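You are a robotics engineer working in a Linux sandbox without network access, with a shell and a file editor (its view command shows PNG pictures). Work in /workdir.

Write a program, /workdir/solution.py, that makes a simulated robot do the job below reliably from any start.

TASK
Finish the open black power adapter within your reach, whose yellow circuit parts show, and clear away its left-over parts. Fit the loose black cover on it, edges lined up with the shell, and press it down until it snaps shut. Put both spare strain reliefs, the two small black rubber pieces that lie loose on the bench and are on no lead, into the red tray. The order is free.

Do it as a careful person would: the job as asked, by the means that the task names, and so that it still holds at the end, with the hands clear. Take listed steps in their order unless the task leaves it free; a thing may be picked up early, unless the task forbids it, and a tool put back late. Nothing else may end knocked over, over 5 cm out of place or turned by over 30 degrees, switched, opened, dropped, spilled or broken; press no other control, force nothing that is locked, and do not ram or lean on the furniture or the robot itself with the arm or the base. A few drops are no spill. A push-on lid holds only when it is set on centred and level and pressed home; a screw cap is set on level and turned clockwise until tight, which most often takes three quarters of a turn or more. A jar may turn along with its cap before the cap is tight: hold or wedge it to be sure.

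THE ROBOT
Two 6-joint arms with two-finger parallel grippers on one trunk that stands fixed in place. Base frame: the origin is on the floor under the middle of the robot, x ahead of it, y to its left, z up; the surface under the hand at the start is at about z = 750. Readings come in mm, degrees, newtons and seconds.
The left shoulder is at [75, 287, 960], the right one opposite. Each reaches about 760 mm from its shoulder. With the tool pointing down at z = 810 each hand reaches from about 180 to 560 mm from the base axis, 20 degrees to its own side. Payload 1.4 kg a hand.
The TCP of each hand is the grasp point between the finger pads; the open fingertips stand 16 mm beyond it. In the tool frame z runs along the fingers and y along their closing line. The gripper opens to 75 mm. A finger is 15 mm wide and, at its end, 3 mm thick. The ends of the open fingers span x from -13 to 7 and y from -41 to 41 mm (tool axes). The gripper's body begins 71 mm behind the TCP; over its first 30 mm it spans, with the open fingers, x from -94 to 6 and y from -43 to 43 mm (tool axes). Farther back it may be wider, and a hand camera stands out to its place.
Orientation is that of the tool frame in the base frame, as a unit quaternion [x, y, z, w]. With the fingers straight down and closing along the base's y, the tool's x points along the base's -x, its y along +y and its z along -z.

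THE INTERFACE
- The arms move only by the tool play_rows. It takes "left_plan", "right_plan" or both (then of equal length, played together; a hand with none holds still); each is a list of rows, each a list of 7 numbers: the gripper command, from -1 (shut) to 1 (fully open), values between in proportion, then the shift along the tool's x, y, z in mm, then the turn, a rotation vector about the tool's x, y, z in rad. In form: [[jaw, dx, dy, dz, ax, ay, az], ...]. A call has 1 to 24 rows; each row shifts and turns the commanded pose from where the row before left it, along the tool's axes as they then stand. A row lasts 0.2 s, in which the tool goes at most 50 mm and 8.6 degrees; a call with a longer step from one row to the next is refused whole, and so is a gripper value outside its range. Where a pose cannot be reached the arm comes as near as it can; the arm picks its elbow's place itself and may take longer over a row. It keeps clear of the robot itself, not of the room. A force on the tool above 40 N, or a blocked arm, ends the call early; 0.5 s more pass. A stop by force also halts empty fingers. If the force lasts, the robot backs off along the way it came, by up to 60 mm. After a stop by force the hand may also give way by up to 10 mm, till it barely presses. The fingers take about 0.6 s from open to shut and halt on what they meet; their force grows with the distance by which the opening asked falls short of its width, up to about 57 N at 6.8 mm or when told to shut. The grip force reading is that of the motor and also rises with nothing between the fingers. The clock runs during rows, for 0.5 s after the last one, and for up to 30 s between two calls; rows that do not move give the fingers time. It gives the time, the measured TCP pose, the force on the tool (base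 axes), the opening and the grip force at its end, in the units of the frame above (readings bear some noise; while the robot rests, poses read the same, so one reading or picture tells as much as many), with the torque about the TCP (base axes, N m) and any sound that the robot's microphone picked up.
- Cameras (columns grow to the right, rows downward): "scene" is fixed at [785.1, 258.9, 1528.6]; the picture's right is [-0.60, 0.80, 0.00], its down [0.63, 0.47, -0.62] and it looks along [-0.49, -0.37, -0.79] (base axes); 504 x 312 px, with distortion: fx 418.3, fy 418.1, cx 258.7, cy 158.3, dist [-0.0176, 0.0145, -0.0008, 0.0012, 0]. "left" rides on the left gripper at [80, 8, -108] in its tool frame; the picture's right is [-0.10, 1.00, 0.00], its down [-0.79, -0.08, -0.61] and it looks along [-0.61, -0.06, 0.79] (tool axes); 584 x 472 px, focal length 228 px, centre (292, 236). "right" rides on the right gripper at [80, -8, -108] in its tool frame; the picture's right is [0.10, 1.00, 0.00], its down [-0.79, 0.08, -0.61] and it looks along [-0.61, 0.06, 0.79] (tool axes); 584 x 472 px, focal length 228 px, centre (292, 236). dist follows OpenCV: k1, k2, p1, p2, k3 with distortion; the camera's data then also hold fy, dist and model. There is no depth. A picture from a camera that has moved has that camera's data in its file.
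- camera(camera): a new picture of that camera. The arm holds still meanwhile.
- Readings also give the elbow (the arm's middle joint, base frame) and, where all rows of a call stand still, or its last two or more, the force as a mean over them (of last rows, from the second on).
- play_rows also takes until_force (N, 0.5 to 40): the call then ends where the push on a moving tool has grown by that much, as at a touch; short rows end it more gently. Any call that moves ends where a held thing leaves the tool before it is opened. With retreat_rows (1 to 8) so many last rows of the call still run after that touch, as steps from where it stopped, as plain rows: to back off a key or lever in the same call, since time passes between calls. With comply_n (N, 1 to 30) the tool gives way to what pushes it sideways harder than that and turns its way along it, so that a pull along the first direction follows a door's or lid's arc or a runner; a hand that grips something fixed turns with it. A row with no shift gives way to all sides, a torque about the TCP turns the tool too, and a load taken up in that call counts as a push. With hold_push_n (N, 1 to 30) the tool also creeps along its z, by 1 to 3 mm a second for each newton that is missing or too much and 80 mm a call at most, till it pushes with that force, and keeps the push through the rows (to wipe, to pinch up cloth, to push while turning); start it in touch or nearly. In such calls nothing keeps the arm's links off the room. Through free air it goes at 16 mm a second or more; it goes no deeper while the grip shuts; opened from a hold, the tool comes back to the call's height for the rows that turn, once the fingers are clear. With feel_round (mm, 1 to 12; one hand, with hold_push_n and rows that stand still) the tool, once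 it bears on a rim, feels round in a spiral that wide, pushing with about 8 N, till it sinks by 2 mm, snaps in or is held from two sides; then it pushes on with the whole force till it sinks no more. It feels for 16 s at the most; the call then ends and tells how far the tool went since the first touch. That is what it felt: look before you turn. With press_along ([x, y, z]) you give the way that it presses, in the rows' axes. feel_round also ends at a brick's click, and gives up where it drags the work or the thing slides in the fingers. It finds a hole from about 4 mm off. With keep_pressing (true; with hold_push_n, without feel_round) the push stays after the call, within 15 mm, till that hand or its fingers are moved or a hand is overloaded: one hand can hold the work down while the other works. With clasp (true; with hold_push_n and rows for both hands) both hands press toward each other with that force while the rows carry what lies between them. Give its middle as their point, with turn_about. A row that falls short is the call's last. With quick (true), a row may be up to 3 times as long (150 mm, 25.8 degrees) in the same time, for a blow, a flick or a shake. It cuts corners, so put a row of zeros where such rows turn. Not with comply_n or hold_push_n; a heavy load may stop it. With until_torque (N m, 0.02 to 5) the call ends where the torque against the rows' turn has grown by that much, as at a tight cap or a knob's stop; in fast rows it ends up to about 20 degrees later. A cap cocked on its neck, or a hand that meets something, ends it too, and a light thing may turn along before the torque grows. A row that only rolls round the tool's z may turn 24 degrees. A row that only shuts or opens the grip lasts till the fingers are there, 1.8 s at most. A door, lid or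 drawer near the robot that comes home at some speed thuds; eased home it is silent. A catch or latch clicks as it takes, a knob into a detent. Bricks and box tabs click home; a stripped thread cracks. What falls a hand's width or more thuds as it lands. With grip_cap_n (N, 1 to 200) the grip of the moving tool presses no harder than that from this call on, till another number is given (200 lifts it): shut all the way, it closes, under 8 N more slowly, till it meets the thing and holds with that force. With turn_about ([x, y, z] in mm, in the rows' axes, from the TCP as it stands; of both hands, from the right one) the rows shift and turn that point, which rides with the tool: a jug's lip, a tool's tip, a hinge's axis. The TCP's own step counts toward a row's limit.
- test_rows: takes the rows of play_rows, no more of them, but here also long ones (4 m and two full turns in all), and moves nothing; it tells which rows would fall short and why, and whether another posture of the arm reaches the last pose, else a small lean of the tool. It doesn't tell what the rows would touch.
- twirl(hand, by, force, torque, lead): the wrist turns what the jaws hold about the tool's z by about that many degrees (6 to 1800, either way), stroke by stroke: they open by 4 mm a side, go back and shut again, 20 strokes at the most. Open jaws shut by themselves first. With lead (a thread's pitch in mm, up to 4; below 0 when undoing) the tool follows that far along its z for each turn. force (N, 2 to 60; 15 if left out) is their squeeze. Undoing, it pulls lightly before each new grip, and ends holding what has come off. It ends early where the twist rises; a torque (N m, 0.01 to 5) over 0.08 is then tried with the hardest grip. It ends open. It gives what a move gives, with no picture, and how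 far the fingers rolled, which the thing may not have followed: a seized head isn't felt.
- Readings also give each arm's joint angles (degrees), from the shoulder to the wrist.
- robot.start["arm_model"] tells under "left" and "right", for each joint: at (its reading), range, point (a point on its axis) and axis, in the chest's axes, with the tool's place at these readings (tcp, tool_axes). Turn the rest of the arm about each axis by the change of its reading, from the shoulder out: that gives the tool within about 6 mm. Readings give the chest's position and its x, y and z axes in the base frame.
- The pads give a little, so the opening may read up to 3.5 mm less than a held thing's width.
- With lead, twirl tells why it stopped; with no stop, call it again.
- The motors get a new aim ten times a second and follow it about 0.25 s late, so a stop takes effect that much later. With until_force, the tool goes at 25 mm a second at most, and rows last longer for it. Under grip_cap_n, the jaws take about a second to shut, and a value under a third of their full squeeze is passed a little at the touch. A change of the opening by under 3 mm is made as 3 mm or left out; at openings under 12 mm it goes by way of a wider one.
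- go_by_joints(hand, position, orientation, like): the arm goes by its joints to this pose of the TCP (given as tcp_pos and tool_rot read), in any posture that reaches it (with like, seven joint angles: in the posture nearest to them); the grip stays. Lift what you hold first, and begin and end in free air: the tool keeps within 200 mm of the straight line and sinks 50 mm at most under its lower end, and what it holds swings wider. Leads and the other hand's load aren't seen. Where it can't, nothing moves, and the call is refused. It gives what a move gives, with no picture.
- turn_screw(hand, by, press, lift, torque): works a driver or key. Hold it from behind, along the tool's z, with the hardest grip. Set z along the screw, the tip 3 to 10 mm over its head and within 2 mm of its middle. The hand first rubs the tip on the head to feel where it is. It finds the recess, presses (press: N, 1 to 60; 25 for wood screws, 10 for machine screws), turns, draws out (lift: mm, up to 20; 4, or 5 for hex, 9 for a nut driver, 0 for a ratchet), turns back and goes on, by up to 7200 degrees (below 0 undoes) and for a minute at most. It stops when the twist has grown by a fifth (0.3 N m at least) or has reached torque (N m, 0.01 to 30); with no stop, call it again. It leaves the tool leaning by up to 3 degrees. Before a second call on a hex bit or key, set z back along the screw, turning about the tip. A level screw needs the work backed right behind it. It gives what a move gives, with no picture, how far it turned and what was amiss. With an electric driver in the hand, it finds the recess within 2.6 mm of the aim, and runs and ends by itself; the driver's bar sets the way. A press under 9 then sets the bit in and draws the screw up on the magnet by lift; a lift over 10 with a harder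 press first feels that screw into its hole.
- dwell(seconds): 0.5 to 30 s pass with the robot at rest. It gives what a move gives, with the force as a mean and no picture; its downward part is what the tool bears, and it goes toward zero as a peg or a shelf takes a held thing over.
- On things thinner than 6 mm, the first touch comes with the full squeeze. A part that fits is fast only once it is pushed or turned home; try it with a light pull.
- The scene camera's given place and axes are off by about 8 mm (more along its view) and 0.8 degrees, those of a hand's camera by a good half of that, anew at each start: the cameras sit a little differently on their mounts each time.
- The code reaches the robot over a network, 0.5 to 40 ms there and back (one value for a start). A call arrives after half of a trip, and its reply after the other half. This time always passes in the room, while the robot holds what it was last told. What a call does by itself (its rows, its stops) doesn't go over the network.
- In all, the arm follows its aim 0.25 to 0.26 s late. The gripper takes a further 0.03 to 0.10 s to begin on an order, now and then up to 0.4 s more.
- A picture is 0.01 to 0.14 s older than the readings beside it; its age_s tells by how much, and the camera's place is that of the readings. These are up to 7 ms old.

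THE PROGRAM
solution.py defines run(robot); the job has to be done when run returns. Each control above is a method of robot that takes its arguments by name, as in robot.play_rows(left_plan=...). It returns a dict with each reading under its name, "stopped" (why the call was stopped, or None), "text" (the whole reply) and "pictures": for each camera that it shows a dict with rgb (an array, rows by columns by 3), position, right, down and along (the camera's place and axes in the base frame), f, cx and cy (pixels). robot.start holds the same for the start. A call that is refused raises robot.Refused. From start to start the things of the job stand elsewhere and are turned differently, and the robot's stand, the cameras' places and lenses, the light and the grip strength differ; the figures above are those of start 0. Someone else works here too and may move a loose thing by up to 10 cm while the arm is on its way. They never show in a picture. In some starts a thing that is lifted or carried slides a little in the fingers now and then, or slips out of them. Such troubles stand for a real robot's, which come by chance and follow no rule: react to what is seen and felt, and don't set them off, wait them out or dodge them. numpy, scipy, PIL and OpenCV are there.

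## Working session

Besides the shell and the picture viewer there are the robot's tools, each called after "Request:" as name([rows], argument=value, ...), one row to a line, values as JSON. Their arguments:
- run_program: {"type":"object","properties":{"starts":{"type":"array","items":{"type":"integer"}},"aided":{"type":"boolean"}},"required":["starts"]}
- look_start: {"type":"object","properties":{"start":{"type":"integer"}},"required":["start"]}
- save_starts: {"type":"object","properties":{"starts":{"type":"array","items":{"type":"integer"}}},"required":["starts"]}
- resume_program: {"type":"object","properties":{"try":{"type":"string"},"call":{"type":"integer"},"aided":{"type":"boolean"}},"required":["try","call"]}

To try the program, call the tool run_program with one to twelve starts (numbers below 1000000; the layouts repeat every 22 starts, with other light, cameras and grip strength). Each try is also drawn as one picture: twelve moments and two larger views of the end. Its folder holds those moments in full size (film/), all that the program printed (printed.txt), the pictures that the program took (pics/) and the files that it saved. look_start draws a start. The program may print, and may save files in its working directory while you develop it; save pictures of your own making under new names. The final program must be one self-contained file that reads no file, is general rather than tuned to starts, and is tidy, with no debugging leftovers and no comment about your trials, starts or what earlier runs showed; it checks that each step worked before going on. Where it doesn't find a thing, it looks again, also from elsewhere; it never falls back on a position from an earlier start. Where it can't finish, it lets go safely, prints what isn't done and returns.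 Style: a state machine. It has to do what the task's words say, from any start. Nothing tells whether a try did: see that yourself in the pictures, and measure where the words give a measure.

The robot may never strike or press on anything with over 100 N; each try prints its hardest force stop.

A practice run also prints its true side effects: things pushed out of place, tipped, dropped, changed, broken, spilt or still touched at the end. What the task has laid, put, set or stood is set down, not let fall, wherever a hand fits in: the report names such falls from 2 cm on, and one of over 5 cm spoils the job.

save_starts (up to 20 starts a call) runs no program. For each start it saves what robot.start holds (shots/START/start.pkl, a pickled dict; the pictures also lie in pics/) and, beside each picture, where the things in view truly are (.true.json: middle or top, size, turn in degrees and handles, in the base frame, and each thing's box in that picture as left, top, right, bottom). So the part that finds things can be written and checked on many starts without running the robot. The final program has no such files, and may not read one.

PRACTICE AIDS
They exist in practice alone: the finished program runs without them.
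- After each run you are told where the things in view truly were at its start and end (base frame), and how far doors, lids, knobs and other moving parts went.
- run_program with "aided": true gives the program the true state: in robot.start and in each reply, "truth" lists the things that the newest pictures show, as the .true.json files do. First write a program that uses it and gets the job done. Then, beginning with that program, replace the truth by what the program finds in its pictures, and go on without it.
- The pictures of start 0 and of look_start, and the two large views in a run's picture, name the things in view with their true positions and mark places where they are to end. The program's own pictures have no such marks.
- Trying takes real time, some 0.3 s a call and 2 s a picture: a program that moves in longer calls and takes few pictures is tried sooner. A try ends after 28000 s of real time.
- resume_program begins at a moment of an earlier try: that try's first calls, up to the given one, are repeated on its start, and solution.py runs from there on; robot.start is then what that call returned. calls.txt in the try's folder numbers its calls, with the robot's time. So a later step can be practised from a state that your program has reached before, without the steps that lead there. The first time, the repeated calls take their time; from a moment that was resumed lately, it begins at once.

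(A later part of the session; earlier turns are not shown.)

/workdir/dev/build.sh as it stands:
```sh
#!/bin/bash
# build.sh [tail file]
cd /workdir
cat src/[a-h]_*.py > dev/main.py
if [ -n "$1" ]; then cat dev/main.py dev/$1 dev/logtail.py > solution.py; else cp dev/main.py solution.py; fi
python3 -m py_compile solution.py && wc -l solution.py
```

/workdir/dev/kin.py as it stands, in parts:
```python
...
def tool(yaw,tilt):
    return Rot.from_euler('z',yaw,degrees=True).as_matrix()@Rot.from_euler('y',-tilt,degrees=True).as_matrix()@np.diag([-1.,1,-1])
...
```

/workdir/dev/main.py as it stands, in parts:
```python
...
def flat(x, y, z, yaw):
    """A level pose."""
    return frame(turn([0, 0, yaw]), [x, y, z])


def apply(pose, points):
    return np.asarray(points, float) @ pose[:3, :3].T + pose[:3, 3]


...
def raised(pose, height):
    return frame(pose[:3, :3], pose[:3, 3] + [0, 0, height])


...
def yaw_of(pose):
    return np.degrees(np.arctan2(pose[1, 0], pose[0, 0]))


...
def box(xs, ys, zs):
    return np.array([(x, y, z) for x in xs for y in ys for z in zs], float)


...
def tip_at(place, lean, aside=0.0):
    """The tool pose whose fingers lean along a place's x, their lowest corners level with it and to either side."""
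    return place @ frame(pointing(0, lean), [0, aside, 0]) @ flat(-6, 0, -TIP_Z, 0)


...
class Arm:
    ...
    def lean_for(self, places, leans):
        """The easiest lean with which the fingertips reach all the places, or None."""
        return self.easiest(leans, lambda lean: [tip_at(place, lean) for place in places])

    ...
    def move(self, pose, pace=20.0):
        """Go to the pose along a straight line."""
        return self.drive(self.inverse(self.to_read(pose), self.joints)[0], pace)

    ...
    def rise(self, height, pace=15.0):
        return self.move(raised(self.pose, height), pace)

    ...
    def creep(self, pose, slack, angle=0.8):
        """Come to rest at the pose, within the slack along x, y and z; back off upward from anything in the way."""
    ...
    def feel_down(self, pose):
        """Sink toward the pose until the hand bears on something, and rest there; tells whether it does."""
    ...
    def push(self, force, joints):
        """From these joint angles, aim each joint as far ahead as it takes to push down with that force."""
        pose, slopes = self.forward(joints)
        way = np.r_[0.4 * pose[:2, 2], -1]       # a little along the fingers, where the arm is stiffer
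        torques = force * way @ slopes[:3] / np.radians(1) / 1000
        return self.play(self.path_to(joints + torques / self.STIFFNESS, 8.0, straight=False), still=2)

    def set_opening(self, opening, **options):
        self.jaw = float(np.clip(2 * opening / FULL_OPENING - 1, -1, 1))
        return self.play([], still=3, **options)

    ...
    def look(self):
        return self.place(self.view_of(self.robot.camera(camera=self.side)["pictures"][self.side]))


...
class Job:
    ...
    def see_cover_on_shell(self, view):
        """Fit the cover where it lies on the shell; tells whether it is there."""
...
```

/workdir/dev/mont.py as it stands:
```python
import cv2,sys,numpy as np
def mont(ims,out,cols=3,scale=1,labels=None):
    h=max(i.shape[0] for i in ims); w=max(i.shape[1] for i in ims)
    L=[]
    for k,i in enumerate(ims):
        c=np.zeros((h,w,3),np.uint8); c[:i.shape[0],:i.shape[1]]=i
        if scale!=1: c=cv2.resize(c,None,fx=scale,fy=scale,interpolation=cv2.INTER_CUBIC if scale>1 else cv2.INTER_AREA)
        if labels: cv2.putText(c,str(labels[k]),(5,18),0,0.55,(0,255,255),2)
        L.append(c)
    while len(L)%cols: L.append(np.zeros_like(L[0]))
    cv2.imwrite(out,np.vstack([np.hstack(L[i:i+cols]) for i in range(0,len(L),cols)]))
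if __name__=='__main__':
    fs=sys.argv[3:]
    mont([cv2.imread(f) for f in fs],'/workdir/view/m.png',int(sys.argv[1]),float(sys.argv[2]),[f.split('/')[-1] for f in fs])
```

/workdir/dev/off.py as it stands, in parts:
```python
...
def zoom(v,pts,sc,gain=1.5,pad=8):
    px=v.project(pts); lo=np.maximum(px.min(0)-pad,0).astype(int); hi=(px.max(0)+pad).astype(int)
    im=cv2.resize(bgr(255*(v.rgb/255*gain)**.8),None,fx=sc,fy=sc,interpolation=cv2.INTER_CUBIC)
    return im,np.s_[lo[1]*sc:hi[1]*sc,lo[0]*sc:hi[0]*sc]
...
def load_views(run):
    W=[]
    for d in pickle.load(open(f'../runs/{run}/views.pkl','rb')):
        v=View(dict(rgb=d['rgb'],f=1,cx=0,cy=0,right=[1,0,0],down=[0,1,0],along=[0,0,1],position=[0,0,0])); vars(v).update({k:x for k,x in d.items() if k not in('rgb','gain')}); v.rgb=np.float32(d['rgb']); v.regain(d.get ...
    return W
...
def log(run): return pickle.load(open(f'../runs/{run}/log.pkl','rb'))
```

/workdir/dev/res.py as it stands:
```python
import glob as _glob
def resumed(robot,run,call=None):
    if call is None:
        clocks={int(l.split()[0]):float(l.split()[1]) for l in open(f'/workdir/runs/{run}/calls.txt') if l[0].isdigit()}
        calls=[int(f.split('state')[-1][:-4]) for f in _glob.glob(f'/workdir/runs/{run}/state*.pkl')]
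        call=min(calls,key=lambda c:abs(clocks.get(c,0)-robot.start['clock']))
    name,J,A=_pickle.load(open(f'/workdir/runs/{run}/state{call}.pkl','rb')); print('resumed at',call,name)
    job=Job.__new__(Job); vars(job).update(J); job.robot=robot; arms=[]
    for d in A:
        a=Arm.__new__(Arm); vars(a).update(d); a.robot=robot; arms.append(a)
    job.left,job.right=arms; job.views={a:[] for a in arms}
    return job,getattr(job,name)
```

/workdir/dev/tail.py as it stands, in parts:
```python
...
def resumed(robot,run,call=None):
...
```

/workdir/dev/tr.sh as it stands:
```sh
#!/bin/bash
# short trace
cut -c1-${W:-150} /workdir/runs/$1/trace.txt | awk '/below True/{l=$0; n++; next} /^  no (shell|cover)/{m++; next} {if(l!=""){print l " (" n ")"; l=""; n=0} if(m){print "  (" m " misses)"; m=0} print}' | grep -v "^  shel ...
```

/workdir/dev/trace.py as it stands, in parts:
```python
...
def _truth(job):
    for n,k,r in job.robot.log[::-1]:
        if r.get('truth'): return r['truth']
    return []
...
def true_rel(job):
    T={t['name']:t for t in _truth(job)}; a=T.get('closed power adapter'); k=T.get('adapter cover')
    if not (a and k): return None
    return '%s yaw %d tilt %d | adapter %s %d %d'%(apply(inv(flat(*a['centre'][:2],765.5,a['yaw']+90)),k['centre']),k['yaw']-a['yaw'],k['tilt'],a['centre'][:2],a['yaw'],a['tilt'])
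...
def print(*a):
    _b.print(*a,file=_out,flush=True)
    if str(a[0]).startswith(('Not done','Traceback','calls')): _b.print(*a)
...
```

```bash
cd /workdir; for s in 51 49; do echo "--- $s"; dev/tr.sh 058_start$s 75; done; cat dev/t50.py dev/t64.py
```

```text
--- 51
== find_adapter #4
  (2 misses)
== tuck_wire #11
== grip_cover #42
  grip 57.6
== line_up_cover #64
  #91 below True rel [ 1.2  0.2 38.   0.1 -0.1 -0.1] shell (-17.4 -88.7 756.9 y2.0) (3)
== seat_cover #91
  #138 below True rel [ 1.3 -0.6 26.4 -0.1 -0.3  0. ] shell (-17.8 -86.2 756.9 y2.0) (4)
== check_cover #140
  #141 on shell [ 0.2 -1.4 20.4  6.3 -2.5 -0.1] truth [ 0.7 -0.7 22.5] yaw 0 tilt 7 | adapter [488.0, -57.0] -133 0
== square_cover #141
  grip 57.8
  #164 on shell [ 0.   0.  18.5  0.2 -0.3  0. ] truth [-0.   0.  19.5] yaw 0 tilt 0 | adapter [488.0, -57.0] -133 0
== press_cover #164
   #184 play_rows: heard: snap
  feel True tip z 795.6
== check_cover #194
  #195 on shell [ 0.   0.  18.4  0.2 -0.   0. ] truth [-0.7 -0.7 19.5] yaw 0 tilt 0 | adapter [491.0, -59.0] -133 0
== check_tray #198
  tray (145.4 -108.5 750.0 y-87.9) has []
== find_relief #202
  relief True (-187.9 -68.2 754.0 y41.9)
== grip_relief #209
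  plan lean 24 open 26 skew 0
  refit (-187.5 -66.3 754.0 y41.1) c50 s0.98
  refit (-187.7 -67.2 754.0 y40.9) c48 s0.89
  feel True tip z 748.3
  grip 9.7
== place_relief #236
  tray (145.0 -109.9 750.0 y-88.1) has []
  tray (145.0 -110.9 750.0 y-88.1) has []
  feel False tip z 753.0
== check_tray #253
  tray (145.0 -109.2 750.0 y-88.1) has [[25, 3]]
== find_relief #257
  relief True (35.7 -285.3 760.0 y115.9)
== grip_relief #266
  plan lean 0 open 26 skew 0
  refit (35.3 -289.1 760.0 y114.6) c53 s1.00
  refit (35.3 -289.4 760.0 y114.2) c50 s0.96
  feel True tip z 757.0
  grip 8.7
== place_relief #299
  tray (145.6 -110.7 750.0 y-88.0) has [[24, 4]]
  tray (145.1 -111.4 750.0 y-88.0) has [[23, 4]]
  feel False tip z 753.3
== check_tray #315
  tray (145.4 -109.6 750.0 y-88.1) has [[43, -23], [25, 3]]
calls 322 pictures 40
--- 49
== find_adapter #4
== tuck_wire #11
  (1 misses)
== find_adapter #69
  (1 misses)
== tuck_wire #75
== tuck_wire #116
  (1 misses)
== find_adapter #149
  (1 misses)
== tuck_wire #155
  (1 misses)
== find_adapter #177
  (1 misses)
== tuck_wire #183
  (1 misses)
== find_adapter #208
  (1 misses)
== tuck_wire #214
  (1 misses)
== find_adapter #243
  (1 misses)
== tuck_wire #249
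== tuck_wire #286
  creep failed [-1.3 -0.5 -3.5 -0.2  1.  -0.1] F3.5
  creep failed [-0.7  0.3 -5.5 -0.2  0.7  0. ] F2.1
  creep failed [-1.1 -0.6 -5.2 -0.2  0.9 -0. ] F2.0
== tuck_wire #421
  (1 misses)
== find_adapter #446
  (1 misses)
== tuck_wire #452
== tuck_wire #483
  creep failed [ 0.5 -0.1 -3.4  0.1  0.3 -0.2] F1.4
  creep failed [  1.8   0.7 -10.1   0.1   0.1  -0.3] F-1.9
  creep failed [-1.5 -0.5 -5.3 -0.1  0.8 -0.1] F1.4
== grip_cover #595
  creep failed [ 2.6  1.  -0.5  0.   0.3 -0.1] F4.6
  grip 57.4
== line_up_cover #645
  #684 below True rel [ 2.1  0.3 38.  -0.1 -0.3  0.2] shell (-10.3 4.6 759.4 y-3.4) (4)
== seat_cover #684
  #719 below True rel [ 1.8 -0.8 25.3  0.3 -0.5  0. ] shell (-10.8 4.7 759.4 y-3.4) (5)
== check_cover #721
  #722 on shell [ 2.9 -1.5 20.  -0.8  4.  -0.1] truth [ 2.8  0.1 20.5] yaw -1 tilt 2 | adapter [503.0, 18.0] -138 0
== square_cover #722
  grip 58.0
  #749 on shell [ 3.5 -0.8 19.1 -0.6  4.1 -0.2] truth [ 2.9 -1.3 20.5] yaw -1 tilt 2 | adapter [503.0, 18.0] -138 0
== press_cover #749
  feel True tip z 798.4
== check_cover #781
  #782 on shell [-0.   0.  18.6 -1.  -1.9 -0. ] truth [ 5.  -0.4 19.5] yaw -1 tilt 2 | adapter [503.0, 18.0] -138 0
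== square_cover #782
  grip 58.0
  #808 on shell [ 4.4 -1.5 19.  -0.1  4.4  0.9] truth [ 5.6  0.4 19.5] yaw 0 tilt 2 | adapter [501.0, 17.0] -139 0
== press_cover #808
  feel True tip z 798.3
== check_cover #836
  #837 on shell [ 0.   0.  16.7 -0.2  2.1  0. ] truth [ 6.4 -0.3 17.5] yaw 0 tilt 0 | adapter [501.0, 17.0] -139 0
== square_cover #837
  grip 57.7
  #871 on shell [ 0.   0.  16.9  0.   2.2 -0. ] truth [ 5.6  0.3 17.5] yaw -1 tilt 0 | adapter [502.0, 17.0] -138 0
== press_cover #871
  feel True tip z 796.1
== check_cover #912
  #913 on shell [-0.   0.  17.  -0.4  2.2  0. ] truth [ 5.6  0.3 17.5] yaw -1 tilt 0 | adapter [502.0, 17.0] -138 0
== grip_cover #913
  #918 on shell [ 0.   0.  16.8  0.1  2.2 -0. ] truth [ 5.6  0.3 17.5] yaw -1 tilt 0 | adapter [502.0, 17.0] -138 0
  #920 on shell [ 0.  -0.  15.3 -0.2  1.4  0. ] truth [ 5.6  0.3 17.5] yaw -1 tilt 0 | adapter [502.0, 17.0] -138 0
  grip 57.4
== lay_cover_aside #948
  feel True tip z 761.3
== find_adapter #984
== tuck_wire #988
== grip_cover #1028
from off import *
ims=[];lab=[]
for a in sys.argv[1:]:
    run,c=a.split(':'); v=[v for v in load_views(run) if v.call==int(c)][0]
    im,sl=zoom(v,apply(v.shell,box((-60,0),(-36,36),(0,45))),4,2.2,2); ims.append(im[sl]); lab.append(a)
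mont(ims,'../view/m.png',3,0.7,lab)
from off import *
run=sys.argv[1]; c0=int(sys.argv[2]); c1=int(sys.argv[3]); L=log(run); J,A=load_state(run,c0); arm=A[0]; sh=J['shell']
W={v.call:v for v in load_views(run)}
for i in range(c0+1,c1+1):
    n,k,r=L[i]
    if n=='camera':
        if i in W: arm.error=between(arm.read_pose,W[i].tool)
        print(i,'cam',[(t['name'][:7],t['centre']) for t in r['truth'] if 'adapter' in t['name']]); continue
    arm.note(r)
    if i>=int(sys.argv[4]): print(i,'tip',apply(inv(sh)@arm.pose,[6,0,16]),'lean %.1f bend %d'%(tilt_of(arm.pose),arm.joints[2]),'F',arm.force,'w',arm.opening,r.get('heard',''),r['stopped'] or '')
```

```bash
cd /workdir/dev; python3 t64.py 058_start51 164 195 176; grep -n "" ../runs/058_start51/calls.txt | sed -n '183,190p' | cut -c1-220; ls ../runs/058_start51 | head -30
```

```text
176 tip [-2.  -1.  44.2] lean 33.3 bend 72 F [-3.   0.6 -0.7] w 0.0  
177 tip [-1.8  1.4 44.4] lean 33.3 bend 71 F [-4.9 -0.3 -0.3] w 0.0  
178 tip [-0.3  0.5 46.1] lean 33.6 bend 71 F [-1.6 -0.1  0.2] w 0.0  
179 tip [-0.3  0.8 46.2] lean 33.6 bend 71 F [-4.3 -0.8 -0.3] w 0.0  
180 tip [ 0.6  0.4 45.9] lean 33.7 bend 71 F [-12.3  -1.3   0.4] w 0.0  
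181 tip [ 0.2 -0.2 42.9] lean 33.3 bend 71 F [-6.4 -0.1  0.6] w 0.0  
182 tip [ 1.6 -0.  43.1] lean 33.6 bend 71 F [-1.9  0.1  1.2] w 0.0  
183 tip [ 1.7  0.4 39.5] lean 33.4 bend 70 F [-3.2 -0.8  0.9] w 0.0  
184 tip [ 2.1  0.1 38.6] lean 33.4 bend 70 F [-6.2 -1.2  1. ] w 0.0 snap 
185 tip [ 2.6 -0.4 38.2] lean 33.5 bend 70 F [-3.4 -0.7  2.6] w 0.0  
186 tip [ 2.7  0.9 38.1] lean 33.5 bend 70 F [-1.8 -0.1  3.6] w 0.0  
187 tip [ 3.4 -0.1 37.8] lean 33.6 bend 70 F [-7.6 -0.1  4. ] w 0.0  
188 tip [ 4.3  0.3 37.3] lean 33.8 bend 70 F [-10.8  -0.8   4.9] w 0.0  
189 tip [ 4.2  0.4 37.2] lean 33.8 bend 70 F [-6.6 -0.3  6. ] w 0.0  
190 tip [ 5.7  1.1 38.7] lean 34.2 bend 70 F [-2.8 -0.4  2.1] w 0.0  
191 tip [ 4.5  0.7 36.6] lean 33.9 bend 70 F [-2.1 -0.1  9.1] w 0.0  
192 tip [ 5.5  1.  38.9] lean 34.3 bend 71 F [ 2.3  0.1 -0.8] w 0.0  
193 tip [ 6.   0.8 75.1] lean 34.4 bend 67 F [ 9.5  1.8 -1.5] w 0.0  
194 tip [ 5.8  0.7 74.6] lean 34.3 bend 67 F [-0.2 -0.5  0. ] w 75.0  
195 cam [('closed ', [491.0, -59.0, 772.0]), ('adapter', [490.0, -59.0, 785.0])]
183:183 156.3 s play_rows
184:184 157.1 s play_rows
185:185 157.8 s play_rows
186:186 158.5 s play_rows
187:187 159.2 s play_rows
188:188 159.9 s play_rows
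189:189 160.7 s play_rows
190:190 161.4 s play_rows
calls.txt
film
film.png
log.pkl
pics
printed.txt
solution.py
state11.pkl
state140.pkl
state141.pkl
state164.pkl
state194.pkl
state198.pkl
state202.pkl
state209.pkl
state236.pkl
state253.pkl
state257.pkl
state266.pkl
state299.pkl
state315.pkl
state4.pkl
state42.pkl
state64.pkl
state91.pkl
trace.txt
views.pkl
```

```bash
cd /workdir/dev; cat > x24.py <<'E'
def press_test(job,forces=(10,20,25,29),dx=1):
    arm=job.left; robot=job.robot; arm.sounds.clear()
    mid=job.cover@flat(dx,0,19,0); mid=flat(*mid[:3,3],yaw_of(job.cover)); lean=arm.lean_for([mid],range(9,41,3))
    arm.set_opening(0,grip_cap_n=20); arm.move(tip_at(raised(mid,18),lean)); arm.creep(tip_at(raised(mid,8),lean),[1.5,1.5,2.5],2)
    arm.feel_down(tip_at(raised(mid,-12),lean)); touch=arm.joints; arm.look(); print('  touch lean',lean,apply(inv(job.shell)@arm.pose,[6,0,16]),true_rel(job))
    for f in forces:
        r=arm.push(f,touch); robot.camera(camera='left')
        print('  push',f,r,'F',arm.force,arm.sounds,true_rel(job))
        if not r: break
    arm.push(0,touch); arm.rise(35); arm.set_opening(75); job.see_cover_on_shell(arm.look())
def _run0(robot):
    job,_=resumed(robot,'058_start51',194); job.see_cover_on_shell(job.left.look())
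    print([t for t in _truth(job) if 'adapter' in t['name']])
    press_test(job)
    print([t for t in _truth(job) if 'adapter' in t['name']])
E
cat trace.py res.py x24.py > tail.py; ./build.sh tail.py; python3 - <<'E'
from off import *
for run in ('058_start51','058_start52','058_start54','054_start46','054_start47','054_start48'):
    L=log(run)
    for i in range(len(L)-1,0,-1):
        T=[t for t in L[i][2].get('truth') or [] if 'adapter' in t['name']]
        if len(T)==2: print(run,i,[(t['name'][:7],t['centre'],t['size'],t.get('foot_top_z')) for t in T]); break
E
```

```text
1709 solution.py
058_start51 321 [('closed ', [491.0, -59.0, 772.0], [58.0, 104.0, 32.0], [756.0, 788.0]), ('adapter', [490.0, -59.0, 785.0], [58.0, 104.0, 19.0], [775.0, 794.0])]
058_start52 339 [('closed ', [453.0, 49.0, 772.0], [58.0, 104.0, 32.0], [756.0, 788.0]), ('adapter', [453.0, 49.0, 784.0], [58.0, 104.0, 19.0], [774.0, 793.0])]
058_start54 440 [('closed ', [488.0, 13.0, 772.0], [58.0, 104.0, 32.0], [756.0, 788.0]), ('adapter', [488.0, 13.0, 784.0], [58.0, 104.0, 19.0], [774.0, 793.0])]
054_start46 316 [('closed ', [489.0, 14.0, 772.0], [58.0, 104.0, 32.0], [756.0, 788.0]), ('adapter', [489.0, 14.0, 784.0], [58.0, 104.0, 19.0], [774.0, 793.0])]
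054_start47 280 [('closed ', [489.0, 13.0, 772.0], [58.0, 104.0, 32.0], [756.0, 788.0]), ('adapter', [489.0, 13.0, 784.0], [58.0, 104.0, 19.0], [774.0, 793.0])]
054_start48 282 [('closed ', [452.0, 49.0, 772.0], [58.0, 104.0, 32.0], [756.0, 788.0]), ('adapter', [452.0, 49.0, 784.0], [58.0, 104.0, 19.0], [774.0, 793.0])]
```

Request:
resume_program(try="058_start51", call=194, aided=true)

```text
start 51: the program ran to its end; ended at 206 s after 35 calls; force stops 0; side effects: none; picture: runs/059_start51/film.png
truly, at the start (base frame, mm): closed power adapter middle [489.0, -57.0, 772.0], turned -133.0 degrees; spare strain relief middle [384.0, 80.0, 754.0], turned 86.0 degrees; red reject tray middle [589.0, -187.0, 775.0], turned -133.0 degrees; spare strain relief middle [387.0, -232.0, 760.0], turned 160.0 degrees; white rag middle [220.0, -202.0, 762.0], its own corners [[306.0, -182.0, 760.0], [252.0, -208.0, 753.0], [191.0, -297.0, 758.0], [138.0, -111.0, 742.0]], 49% lying open; output lead middle [420.0, 28.0, 756.0]; strain relief middle [435.0, -29.0, 773.0], turned -133.0 degrees; white rag middle [366.0, -435.0, 764.0], its own corners [[446.0, -399.0, 755.0], [387.0, -423.0, 751.0], [265.0, -493.0, 753.0], [365.0, -313.0, 751.0]], 40% lying open; coiled lead middle [471.0, 109.0, 755.0], turned 47.0 degrees; plug lead middle [496.0, 155.0, 752.0]; adapter cover middle [559.0, 7.0, 765.0], turned -135.0 degrees; barrel plug middle [547.0, 189.0, 755.0], turned -135.0 degrees
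truly, at the end (base frame, mm): closed power adapter middle [492.0, -60.0, 772.0], turned -133.0 degrees; spare strain relief middle [384.0, 80.0, 754.0], turned 86.0 degrees; red reject tray middle [589.0, -187.0, 775.0], turned -133.0 degrees; spare strain relief middle [387.0, -232.0, 760.0], turned 160.0 degrees; adapter cover middle [492.0, -60.0, 785.0], turned -133.0 degrees; strain relief middle [439.0, -32.0, 773.0], turned -134.0 degrees; output lead middle [422.0, 27.0, 756.0]; coiled lead middle [471.0, 109.0, 755.0], turned 47.0 degrees; plug lead middle [496.0, 155.0, 752.0]; white rag middle [220.0, -202.0, 762.0], its own corners [[306.0, -182.0, 760.0], [252.0, -208.0, 753.0], [191.0, -297.0, 758.0], [138.0, -111.0, 742.0]], 49% lying open; barrel plug middle [547.0, 189.0, 755.0], turned -135.0 degrees; white rag middle [366.0, -435.0, 764.0], its own corners [[446.0, -399.0, 755.0], [387.0, -423.0, 751.0], [265.0, -493.0, 753.0], [365.0, -313.0, 751.0]], 40% lying open; aluminium profile middle [707.0, -311.0, 770.0], turned -133.0 degrees
truly, parts that move: desk fan vanes turns from 0 (shut) to 180 (open) degrees: -0 at the start, -0 to -0 on the way, -0 at the end
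calls 36 pictures 3
```

```bash
cd /workdir/dev; cut -c1-400 ../runs/059_start51/trace.txt; python3 - <<'E'
from off import *
L=log('058_start51')
for i in (195,321):
    for t in L[i][2]['truth']:
        if 'adapter' in t['name']: print(i,t)
L=log('058_start52')
for t in L[339][2]['truth']:
    if 'adapter' in t['name']: print(t)
E
```

```text
resumed at 194 check_cover
  #1 on shell [ 0.   0.  18.1  0.2 -0.2  0. ] truth [-0.7 -0.7 19.5] yaw 0 tilt 0 | adapter [491.0, -59.0] -133 0
[{'name': 'closed power adapter', 'centre': [491.0, -59.0, 772.0], 'size': [58.0, 104.0, 32.0], 'yaw': -133.0, 'tilt': 0, 'foot_top_z': [756.0, 788.0]}, {'name': 'adapter cover', 'centre': [490.0, -59.0, 785.0], 'size': [58.0, 104.0, 19.0], 'yaw': -133.0, 'tilt': 0, 'foot_top_z': [775.0, 794.0]}]
  feel True tip z 795.4
  touch lean 33 [ 4.8  1.1 39.5] [-0.   0.  19.5] yaw 0 tilt 0 | adapter [492.0, -60.0] -133 0
  push 10 True F [-0.7 -0.   8.8] [] [-0.   0.  19.5] yaw 0 tilt 0 | adapter [492.0, -60.0] -133 0
  push 20 True F [-1.7 -0.3 19.2] [] [-0.   0.  19.5] yaw 0 tilt 0 | adapter [492.0, -60.0] -133 0
  push 25 True F [-4.1 -0.3 24.1] [] [-0.   0.  19.5] yaw 0 tilt 0 | adapter [492.0, -60.0] -133 0
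  push 29 True F [-3.7  0.6 26.3] [] [-0.   0.  19.5] yaw 0 tilt 0 | adapter [492.0, -60.0] -133 0
  #35 on shell [-0.   0.  18.4  0.1 -0.2  0. ] truth [-0.   0.  19.5] yaw 0 tilt 0 | adapter [492.0, -60.0] -133 0
[{'name': 'closed power adapter', 'centre': [492.0, -60.0, 772.0], 'size': [58.0, 104.0, 32.0], 'yaw': -133.0, 'tilt': 0, 'foot_top_z': [756.0, 788.0]}, {'name': 'adapter cover', 'centre': [492.0, -60.0, 785.0], 'size': [58.0, 104.0, 19.0], 'yaw': -133.0, 'tilt': 0, 'foot_top_z': [775.0, 794.0]}]
calls 36 pictures 3
195 {'name': 'closed power adapter', 'centre': [491.0, -59.0, 772.0], 'size': [58.0, 104.0, 32.0], 'yaw': -133.0, 'tilt': 0, 'foot_top_z': [756.0, 788.0]}
195 {'name': 'adapter cover', 'centre': [490.0, -59.0, 785.0], 'size': [58.0, 104.0, 19.0], 'yaw': -133.0, 'tilt': 0, 'foot_top_z': [775.0, 794.0]}
321 {'name': 'closed power adapter', 'centre': [491.0, -59.0, 772.0], 'size': [58.0, 104.0, 32.0], 'yaw': -133.0, 'tilt': 0, 'foot_top_z': [756.0, 788.0]}
321 {'name': 'adapter cover', 'centre': [490.0, -59.0, 785.0], 'size': [58.0, 104.0, 19.0], 'yaw': -133.0, 'tilt': 0, 'foot_top_z': [775.0, 794.0]}
{'name': 'closed power adapter', 'centre': [453.0, 49.0, 772.0], 'size': [58.0, 104.0, 32.0], 'yaw': -133.0, 'tilt': 0, 'foot_top_z': [756.0, 788.0]}
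{'name': 'adapter cover', 'centre': [453.0, 49.0, 784.0], 'size': [58.0, 104.0, 19.0], 'yaw': -133.0, 'tilt': 0, 'foot_top_z': [774.0, 793.0]}
```

```bash
cd /workdir/dev; cat off.py mont.py | head -80; python3 - <<'E'
from off import *
for run in ('058_start50',):
    print([(v.call,round(v.tool[2,3]-756)) for v in load_views(run)][:60])
E
```

```text
from main import *
import pickle,json,time,sys
from mont import mont
np.set_printoptions(precision=1,suppress=True,linewidth=200)
class R: pass
def true_bench(T):
    B=flat(0,0,0,-45); ad=[t['centre'] for t in T if t['name']=='closed power adapter'][0]
    return flat((apply(inv(B),ad)[0]+16.2)*2**.5,0,0,-45)
def tpose(T,name,B):
    return [np.r_[apply(inv(B),t['centre']),wrapped(t['yaw']+90+45,360),t['tilt']] for t in T if t['name']==name]
def start_views(s):
    r=R(); r.start=pickle.load(open(f'../shots/{s}/start.pkl','rb'))
    arms=[Arm(r,h) for h in ('left','right')]
    T=[t for c in ('scene','left','right') for t in json.load(open(f'../shots/{s}/pics/000_{c}.true.json'))['things']]
    T=list({(t['name'],tuple(t['centre'])):t for t in T}.values())
    B=find_bench(View(r.start['pictures']['scene'],white_balance(r.start['pictures']['scene'])),[a.view_of(r.start['pictures'][a.side]) for a in arms])
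    for a in arms: a.use_bench(B)
    return B,T,[a.place(a.view_of(r.start['pictures'][a.side])) for a in arms]+[scene_view(r.start['pictures']['scene'],B)]
def old_views(run):
    L=pickle.load(open(f'../runs/{run}/log.pkl','rb')); r=R(); r.start=L[0][2]
    arms={h:Arm(r,h) for h in ('left','right')}; T=r.start['truth']
    B=true_bench(T)
    for a in arms.values(): a.use_bench(B)
    out=[]
    for t,k,rep in L:
        if t=='shot':
            a=arms[k[0]]; a.note(rep); v=a.place(a.view_of(rep['pictures'][k[0]])); v.tag=k; v.error=a.error; out.append(v)
    return B,T,out
def bgr(x): return np.clip(x,0,255).astype(np.uint8)[:,:,::-1].copy()
def draw(im,v,shape,pose,col=(255,0,255),sc=1,hidden=0):
    p,_=outline(v,shape,pose); px=v.project(apply(pose,p))
    for q in px[v.shows(px,hidden)]: cv2.circle(im,tuple(np.round((q+.5)*sc-.5).astype(int)),0,col,-1)
def P(p): return np.r_[p[:3,3], Rotation.from_matrix(p[:3,:3]).as_rotvec(degrees=True)]
def run_views(run, side='left', pre=None, mount=None):
    """all pictures of one arm in a logged run, placed"""
    L=pickle.load(open(f'../runs/{run}/log.pkl','rb'))
    if pre: L=pickle.load(open(f'../runs/{pre[0]}/log.pkl','rb'))[:pre[1]+1]+L[1:]
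    r=R(); r.start=L[0][2]; arms=[Arm(r,h) for h in ('left','right')]; pics=r.start['pictures']
    B=find_bench(View(pics['scene']),[a.view_of(pics[a.side]) for a in arms]); a=arms[side=='right']; a.use_bench(B)
    out=[a.place(a.view_of(pics[side]))]; out[0].call=0
    for i,(n,k,rep) in enumerate(L[1:],1):
        if n!='camera': a.note(rep)
        elif k['camera']==side:
            v=a.place(a.view_of(rep['pictures'][side])); v.call=i; v.tool=a.pose; v.opening=a.opening; v.error=a.error; out.append(v)
            if len(out)==4: a.mount=fit_mount(out,a.nominal_mount,a.opening)[0]
    return B,out
def line(im,v,pts,col,sc):
    px=(v.project(pts)+.5)*sc-.5
    for q in px: cv2.circle(im,tuple(np.round(q).astype(int)),1,col,-1)
def dense(ring,n=3.):
    out=[]
    for a,b in zip(ring,np.roll(ring,-1,0)):
        k=max(1,int(norm(b-a)/n)); out+=[a+(b-a)*t/k for t in range(k)]
    return np.array(out)
def zoom(v,pts,sc,gain=1.5,pad=8):
    px=v.project(pts); lo=np.maximum(px.min(0)-pad,0).astype(int); hi=(px.max(0)+pad).astype(int)
    im=cv2.resize(bgr(255*(v.rgb/255*gain)**.8),None,fx=sc,fy=sc,interpolation=cv2.INTER_CUBIC)
    return im,np.s_[lo[1]*sc:hi[1]*sc,lo[0]*sc:hi[0]*sc]
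def saved_views(run):
    bench,TB,T,D=pickle.load(open(f'../runs/{run}/views.pkl','rb')); W=[]
    for d in D:
        v=View.__new__(View); vars(v).update(d); W.append(v)
    return bench,TB,T,W
def load_views(run):
    W=[]
    for d in pickle.load(open(f'../runs/{run}/views.pkl','rb')):
        v=View(dict(rgb=d['rgb'],f=1,cx=0,cy=0,right=[1,0,0],down=[0,1,0],along=[0,0,1],position=[0,0,0])); vars(v).update({k:x for k,x in d.items() if k not in('rgb','gain')}); v.rgb=np.float32(d['rgb']); v.regain(d.get('gain',1)); W.append(v)
    return W
def load_state(run,call):
    name,J,A=pickle.load(open(f'../runs/{run}/state{call}.pkl','rb')); arms=[]
    for d in A:
        a=Arm.__new__(Arm); vars(a).update(d); arms.append(a)
    return J,arms
def log(run): return pickle.load(open(f'../runs/{run}/log.pkl','rb'))
import cv2,sys,numpy as np
def mont(ims,out,cols=3,scale=1,labels=None):
    h=max(i.shape[0] for i in ims); w=max(i.shape[1] for i in ims)
    L=[]
    for k,i in enumerate(ims):
        c=np.zeros((h,w,3),np.uint8); c[:i.shape[0],:i.shape[1]]=i
[(7, 134), (9, 124), (11, 127), (15, 89), (17, 57), (27, 42), (36, 38), (48, 38), (52, 56), (57, 75), (59, 45), (71, 21), (74, 64), (80, 62), (102, 47), (105, 79), (124, 72), (129, 97), (131, 69), (179, 125), (183, 94), (185, 58), (188, 42), (197, 38), (205, 38), (209, 58), (214, 74), (216, 45), (230, 21), (233, 64), (249, 59), (263, 46), (271, 46), (283, 46), (294, 47), (297, 79), (313, 76), (318, 100), (320, 70), (373, 126), (377, 94), (379, 59), (389, 40), (395, 39), (397, 39), (401, 57), (406, 74), (408, 47), (421, 21), (424, 65), (442, 60), (457, 60), (473, 55), (476, 66), (481, 60), (498, 55), (501, 66), (506, 61), (523, 54), (530, 66)]
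```

```bash
cd /workdir/dev; cat > t65.py <<'E'
from off import *
ims=[];lab=[]
for a in sys.argv[1:]:
    run,c=a.split(':'); v=[v for v in load_views(run) if v.call==int(c)][0]
    im,sl=zoom(v,apply(v.shell,box((-60,56),(-34,34),(0,42))),4,1.8,2); ims.append(im[sl]); lab.append(a)
mont(ims,'../view/m.png',2,1.0,lab)
E
python3 t65.py 058_start50:17 058_start50:52 058_start50:105 058_start50:297; python3 -c "
from PIL import Image; print(Image.open('/workdir/view/m.png').size)"
```

```text
(1096, 1384)
```

View /workdir/view/m.png

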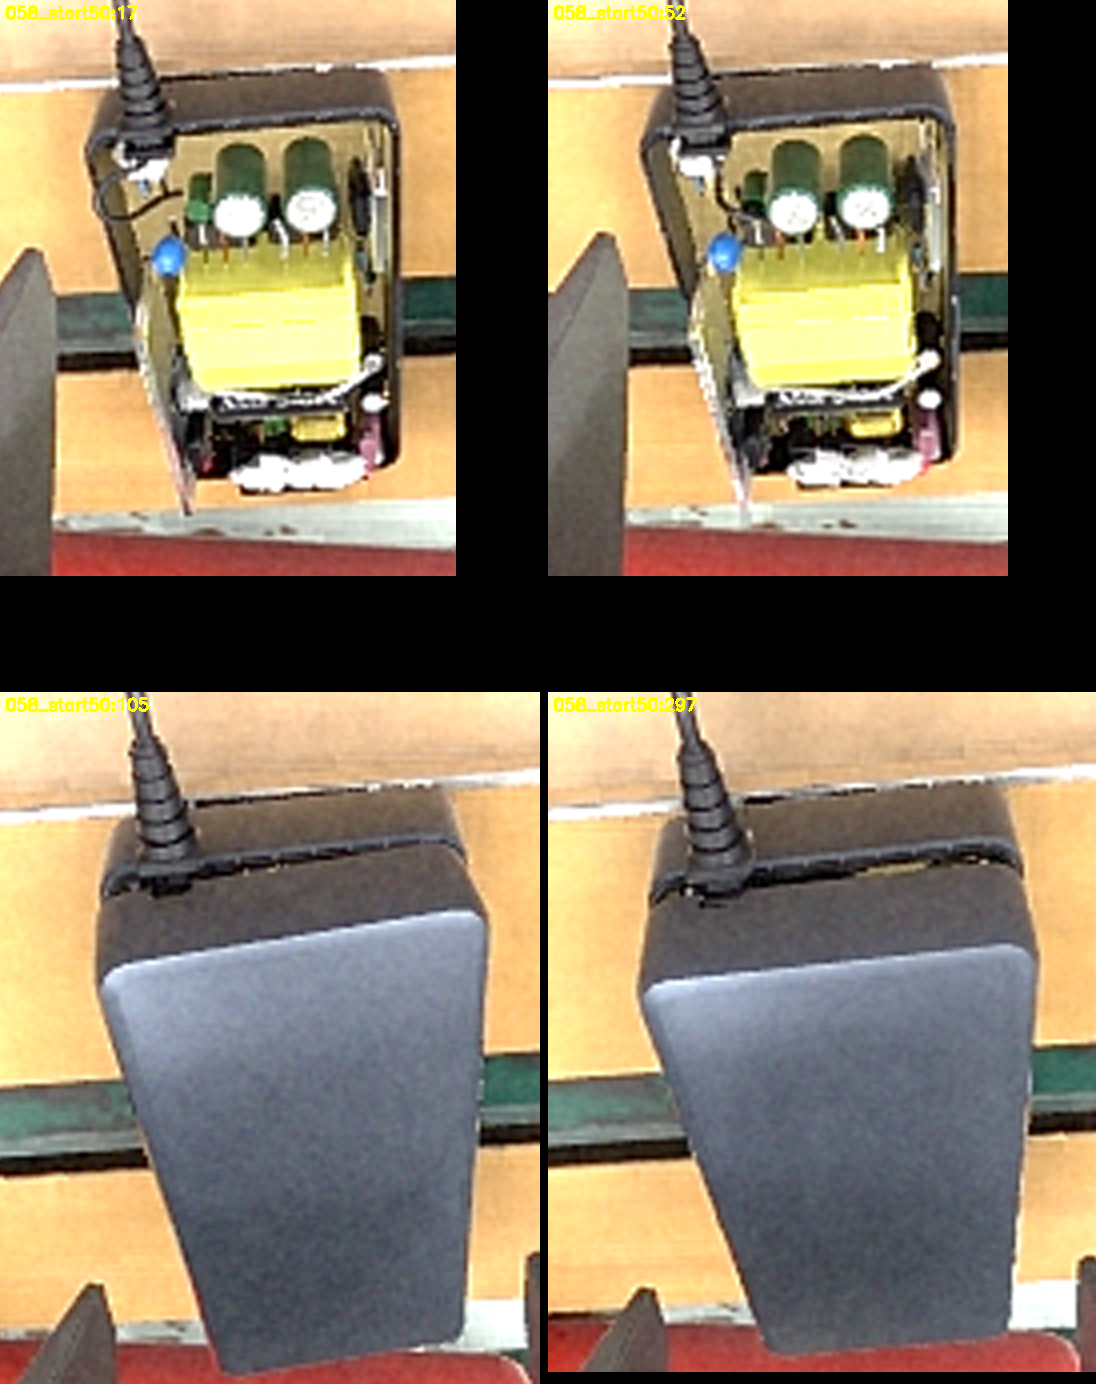

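```bash
cd /workdir/dev; python3 - <<'E'
s=open('x24.py').read()
s=s[:s.index('def _run0')]
open('xp.py','w').write(s)
E
cat > x25.py <<'E'
def _run0(robot):
    job,_=resumed(robot,'058_start50'); job.see_cover_on_shell(job.left.look())
    print([t for t in _truth(job) if 'wire' in t['name']])
    press_test(job,(6,10,20,25))
    print([t for t in _truth(job) if 'adapter' in t['name']])
E
cat trace.py res.py xp.py x25.py > tail.py; ./build.sh tail.py
```

```text
1709 solution.py
```

Request:
resume_program(try="058_start50", call=296, aided=true)

```text
start 50: the program ran to its end; ended at 275 s after 32 calls; force stops 0; side effects: none; picture: runs/060_start50/film.png
truly, at the start (base frame, mm): closed power adapter middle [489.0, 84.0, 772.0], turned -133.0 degrees; spare strain relief middle [359.0, 197.0, 754.0], turned 35.0 degrees; red reject tray middle [586.0, -67.0, 775.0], turned -144.0 degrees; spare strain relief middle [452.0, -46.0, 760.0], turned -60.0 degrees; white rag middle [220.0, -60.0, 762.0], its own corners [[306.0, -40.0, 760.0], [252.0, -66.0, 753.0], [191.0, -156.0, 758.0], [138.0, 30.0, 742.0]], 49% lying open; output lead middle [419.0, 170.0, 756.0]; strain relief middle [435.0, 112.0, 773.0], turned -133.0 degrees; white rag middle [366.0, -293.0, 764.0], its own corners [[446.0, -257.0, 755.0], [387.0, -282.0, 751.0], [265.0, -352.0, 753.0], [365.0, -171.0, 751.0]], 40% lying open; coiled lead middle [471.0, 250.0, 755.0], turned 47.0 degrees; plug lead middle [496.0, 296.0, 752.0]; adapter cover middle [559.0, 149.0, 765.0], turned -135.0 degrees; barrel plug middle [547.0, 330.0, 755.0], turned -135.0 degrees
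truly, at the end (base frame, mm): closed power adapter middle [489.0, 84.0, 772.0], turned -133.0 degrees; spare strain relief middle [359.0, 197.0, 754.0], turned 35.0 degrees; red reject tray middle [586.0, -67.0, 775.0], turned -144.0 degrees; spare strain relief middle [452.0, -46.0, 760.0], turned -60.0 degrees; adapter cover middle [489.0, 84.0, 784.0], turned -133.0 degrees; strain relief middle [435.0, 112.0, 773.0], turned -133.0 degrees; output lead middle [419.0, 170.0, 756.0]; coiled lead middle [471.0, 250.0, 755.0], turned 47.0 degrees; plug lead middle [496.0, 296.0, 752.0]; white rag middle [366.0, -293.0, 764.0], its own corners [[446.0, -257.0, 755.0], [387.0, -282.0, 751.0], [265.0, -352.0, 753.0], [365.0, -171.0, 751.0]], 40% lying open; barrel plug middle [547.0, 330.0, 755.0], turned -135.0 degrees; white rag middle [220.0, -60.0, 762.0], its own corners [[306.0, -40.0, 760.0], [252.0, -66.0, 753.0], [191.0, -156.0, 758.0], [138.0, 30.0, 742.0]], 49% lying open; aluminium profile middle [707.0, -170.0, 770.0], turned -133.0 degrees; blue parts bin middle [502.0, -502.0, 1285.0], turned -135.0 degrees
calls 33 pictures 3
```

```bash
cd /workdir/dev; cut -c1-400 ../runs/060_start50/trace.txt
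```

```text
resumed at 297 square_cover
  #1 on shell [ 0.2 -1.9 21.9  0.1 -3.1  0.1] truth [-0.   0.  23.5] yaw 0 tilt 1 | adapter [489.0, 84.0] -133 0
[]
  feel True tip z 796.6
  touch lean 12 [ 2.2 -1.1 41. ] [ 0.7  0.7 22.5] yaw 0 tilt 3 | adapter [489.0, 84.0] -133 0
  push 6 True F [2.  0.1 5.4] [] [ 0.7  0.7 22.5] yaw 0 tilt 3 | adapter [489.0, 84.0] -133 0
  push 10 True F [0.8 0.8 9.3] [] [ 0.7  0.7 22.5] yaw 0 tilt 4 | adapter [489.0, 84.0] -133 0
   #25 play_rows: heard: snap
  push 20 True F [ 2.1  0.4 17.4] ['snap'] [-0.   0.  18.5] yaw 0 tilt 0 | adapter [489.0, 84.0] -133 0
  push 25 True F [-2.3 -0.6 22.5] ['snap'] [-0.   0.  18.5] yaw 0 tilt 0 | adapter [489.0, 84.0] -133 0
  #32 on shell [ 0.   0.  17.3 -0.1 -1.3 -0. ] truth [-0.   0.  18.5] yaw 0 tilt 0 | adapter [489.0, 84.0] -133 0
[{'name': 'closed power adapter', 'centre': [489.0, 84.0, 772.0], 'size': [58.0, 104.0, 32.0], 'yaw': -133.0, 'tilt': 0, 'foot_top_z': [756.0, 788.0]}, {'name': 'adapter cover', 'centre': [489.0, 84.0, 784.0], 'size': [58.0, 104.0, 19.0], 'yaw': -133.0, 'tilt': 0, 'foot_top_z': [774.0, 793.0]}]
calls 33 pictures 3
```

Request:
resume_program(try="058_start50", call=105, aided=true)

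```text
start 50: the program ran to its end; ended at 127 s after 38 calls; force stops 0; side effects: none; picture: runs/061_start50/film.png
truly, at the start (base frame, mm): closed power adapter middle [489.0, 84.0, 772.0], turned -133.0 degrees; spare strain relief middle [359.0, 197.0, 754.0], turned 35.0 degrees; red reject tray middle [586.0, -67.0, 775.0], turned -144.0 degrees; spare strain relief middle [452.0, -46.0, 760.0], turned -60.0 degrees; white rag middle [220.0, -60.0, 762.0], its own corners [[306.0, -40.0, 760.0], [252.0, -66.0, 753.0], [191.0, -156.0, 758.0], [138.0, 30.0, 742.0]], 49% lying open; output lead middle [419.0, 170.0, 756.0]; strain relief middle [435.0, 112.0, 773.0], turned -133.0 degrees; white rag middle [366.0, -293.0, 764.0], its own corners [[446.0, -257.0, 755.0], [387.0, -282.0, 751.0], [265.0, -352.0, 753.0], [365.0, -171.0, 751.0]], 40% lying open; coiled lead middle [471.0, 250.0, 755.0], turned 47.0 degrees; plug lead middle [496.0, 296.0, 752.0]; adapter cover middle [559.0, 149.0, 765.0], turned -135.0 degrees; barrel plug middle [547.0, 330.0, 755.0], turned -135.0 degrees
truly, at the end (base frame, mm): closed power adapter middle [489.0, 84.0, 772.0], turned -133.0 degrees; spare strain relief middle [359.0, 197.0, 754.0], turned 35.0 degrees; red reject tray middle [586.0, -67.0, 775.0], turned -144.0 degrees; spare strain relief middle [452.0, -46.0, 760.0], turned -60.0 degrees; adapter cover middle [489.0, 84.0, 784.0], turned -133.0 degrees; strain relief middle [435.0, 112.0, 773.0], turned -133.0 degrees; output lead middle [419.0, 170.0, 756.0]; coiled lead middle [471.0, 250.0, 755.0], turned 47.0 degrees; plug lead middle [496.0, 296.0, 752.0]; white rag middle [366.0, -293.0, 764.0], its own corners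 [[446.0, -257.0, 755.0], [387.0, -282.0, 751.0], [265.0, -352.0, 753.0], [365.0, -171.0, 751.0]], 40% lying open; barrel plug middle [547.0, 330.0, 755.0], turned -135.0 degrees; white rag middle [220.0, -60.0, 762.0], its own corners [[306.0, -40.0, 760.0], [252.0, -66.0, 753.0], [191.0, -156.0, 758.0], [138.0, 30.0, 742.0]], 49% lying open; aluminium profile middle [707.0, -170.0, 770.0], turned -133.0 degrees; blue parts bin middle [502.0, -502.0, 1285.0], turned -135.0 degrees
calls 39 pictures 3
```

Request:
resume_program(try="058_start50", call=124, aided=true)

```text
start 50: the program ran to its end; ended at 142 s after 33 calls; force stops 0; side effects: none; picture: runs/062_start50/film.png
truly, at the start (base frame, mm): closed power adapter middle [489.0, 84.0, 772.0], turned -133.0 degrees; spare strain relief middle [359.0, 197.0, 754.0], turned 35.0 degrees; red reject tray middle [586.0, -67.0, 775.0], turned -144.0 degrees; spare strain relief middle [452.0, -46.0, 760.0], turned -60.0 degrees; white rag middle [220.0, -60.0, 762.0], its own corners [[306.0, -40.0, 760.0], [252.0, -66.0, 753.0], [191.0, -156.0, 758.0], [138.0, 30.0, 742.0]], 49% lying open; output lead middle [419.0, 170.0, 756.0]; strain relief middle [435.0, 112.0, 773.0], turned -133.0 degrees; white rag middle [366.0, -293.0, 764.0], its own corners [[446.0, -257.0, 755.0], [387.0, -282.0, 751.0], [265.0, -352.0, 753.0], [365.0, -171.0, 751.0]], 40% lying open; coiled lead middle [471.0, 250.0, 755.0], turned 47.0 degrees; plug lead middle [496.0, 296.0, 752.0]; adapter cover middle [559.0, 149.0, 765.0], turned -135.0 degrees; barrel plug middle [547.0, 330.0, 755.0], turned -135.0 degrees
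truly, at the end (base frame, mm): closed power adapter middle [489.0, 85.0, 772.0], turned -133.0 degrees; spare strain relief middle [359.0, 197.0, 754.0], turned 35.0 degrees; red reject tray middle [586.0, -67.0, 775.0], turned -144.0 degrees; spare strain relief middle [452.0, -46.0, 760.0], turned -60.0 degrees; adapter cover middle [489.0, 85.0, 786.0], turned -134.0 degrees; strain relief middle [436.0, 112.0, 773.0], turned -133.0 degrees; output lead middle [420.0, 170.0, 756.0]; coiled lead middle [471.0, 250.0, 755.0], turned 47.0 degrees; plug lead middle [496.0, 296.0, 752.0]; white rag middle [366.0, -293.0, 764.0], its own corners [[446.0, -257.0, 755.0], [387.0, -282.0, 751.0], [265.0, -352.0, 753.0], [365.0, -171.0, 751.0]], 40% lying open; barrel plug middle [547.0, 330.0, 755.0], turned -135.0 degrees; white rag middle [220.0, -60.0, 762.0], its own corners [[306.0, -40.0, 760.0], [252.0, -66.0, 753.0], [191.0, -156.0, 758.0], [138.0, 30.0, 742.0]], 49% lying open; aluminium profile middle [707.0, -170.0, 770.0], turned -133.0 degrees; blue parts bin middle [502.0, -502.0, 1285.0], turned -135.0 degrees
calls 34 pictures 3
```

```bash
cd /workdir/dev; cut -c1-200 ../runs/06[12]_start50/trace.txt | grep -v "^\["
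```

```text
resumed at 105 square_cover
  #1 on shell [ 0.7  0.3 22.4 -5.8 -3.6 -0.3] truth [-0.7  0.7 23.5] yaw 0 tilt 7 | adapter [489.0, 84.0] -133 0
  feel True tip z 793.6
  touch lean 12 [ 1.6  2.8 37.6] [-0.   0.  19.5] yaw 0 tilt 0 | adapter [489.0, 84.0] -133 0
  push 6 True F [1.8 0.7 6.1] [] [-0.   0.  19.5] yaw 0 tilt 0 | adapter [489.0, 84.0] -133 0
  push 10 True F [-1.3 -0.7 10.5] [] [-0.   0.  19.5] yaw 0 tilt 0 | adapter [489.0, 84.0] -133 0
   #31 play_rows: heard: snap
  push 20 True F [-0.8  0.2 18.5] ['snap'] [-0.   0.  18.5] yaw 0 tilt 0 | adapter [489.0, 84.0] -133 0
  push 25 True F [-1.8 -0.7 22.2] ['snap'] [-0.   0.  18.5] yaw 0 tilt 0 | adapter [489.0, 84.0] -133 0
  #38 on shell [-0.  -0.  17.5  0.2 -1.2  0. ] truth [-0.   0.  18.5] yaw 0 tilt 0 | adapter [489.0, 84.0] -133 0
calls 39 pictures 3
resumed at 124 grip_cover
  #1 on shell [ 0.4 -0.8 21.4  7.  -1.8 -0.3] truth [ 0.6 -2.1 22.5] yaw 0 tilt 7 | adapter [489.0, 85.0] -133 0
  feel True tip z 796.7
  touch lean 12 [ 3.   0.7 40.3] [ 0.6 -2.1 21.5] yaw 0 tilt 3 | adapter [489.0, 85.0] -133 0
  push 6 True F [2.8 0.3 6.2] [] [-0.  -1.4 21.5] yaw 0 tilt 3 | adapter [489.0, 85.0] -133 0
  push 10 True F [-4.1 -1.4  9.1] [] [ 0.7 -0.7 21.5] yaw 0 tilt 3 | adapter [489.0, 85.0] -133 0
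  push 20 True F [-0.7  1.  17.2] [] [ 0.7 -0.7 21.5] yaw -1 tilt 2 | adapter [489.0, 85.0] -133 0
  push 25 True F [-3.8  0.4 22.7] [] [ 0.7 -0.7 20.5] yaw -1 tilt 3 | adapter [489.0, 85.0] -133 0
  #33 on shell [ 0.4 -0.5 20.4 -0.3 -4.7 -0.7] truth [ 0.   0.  20.5] yaw -1 tilt 3 | adapter [489.0, 85.0] -133 0
calls 34 pictures 3
```

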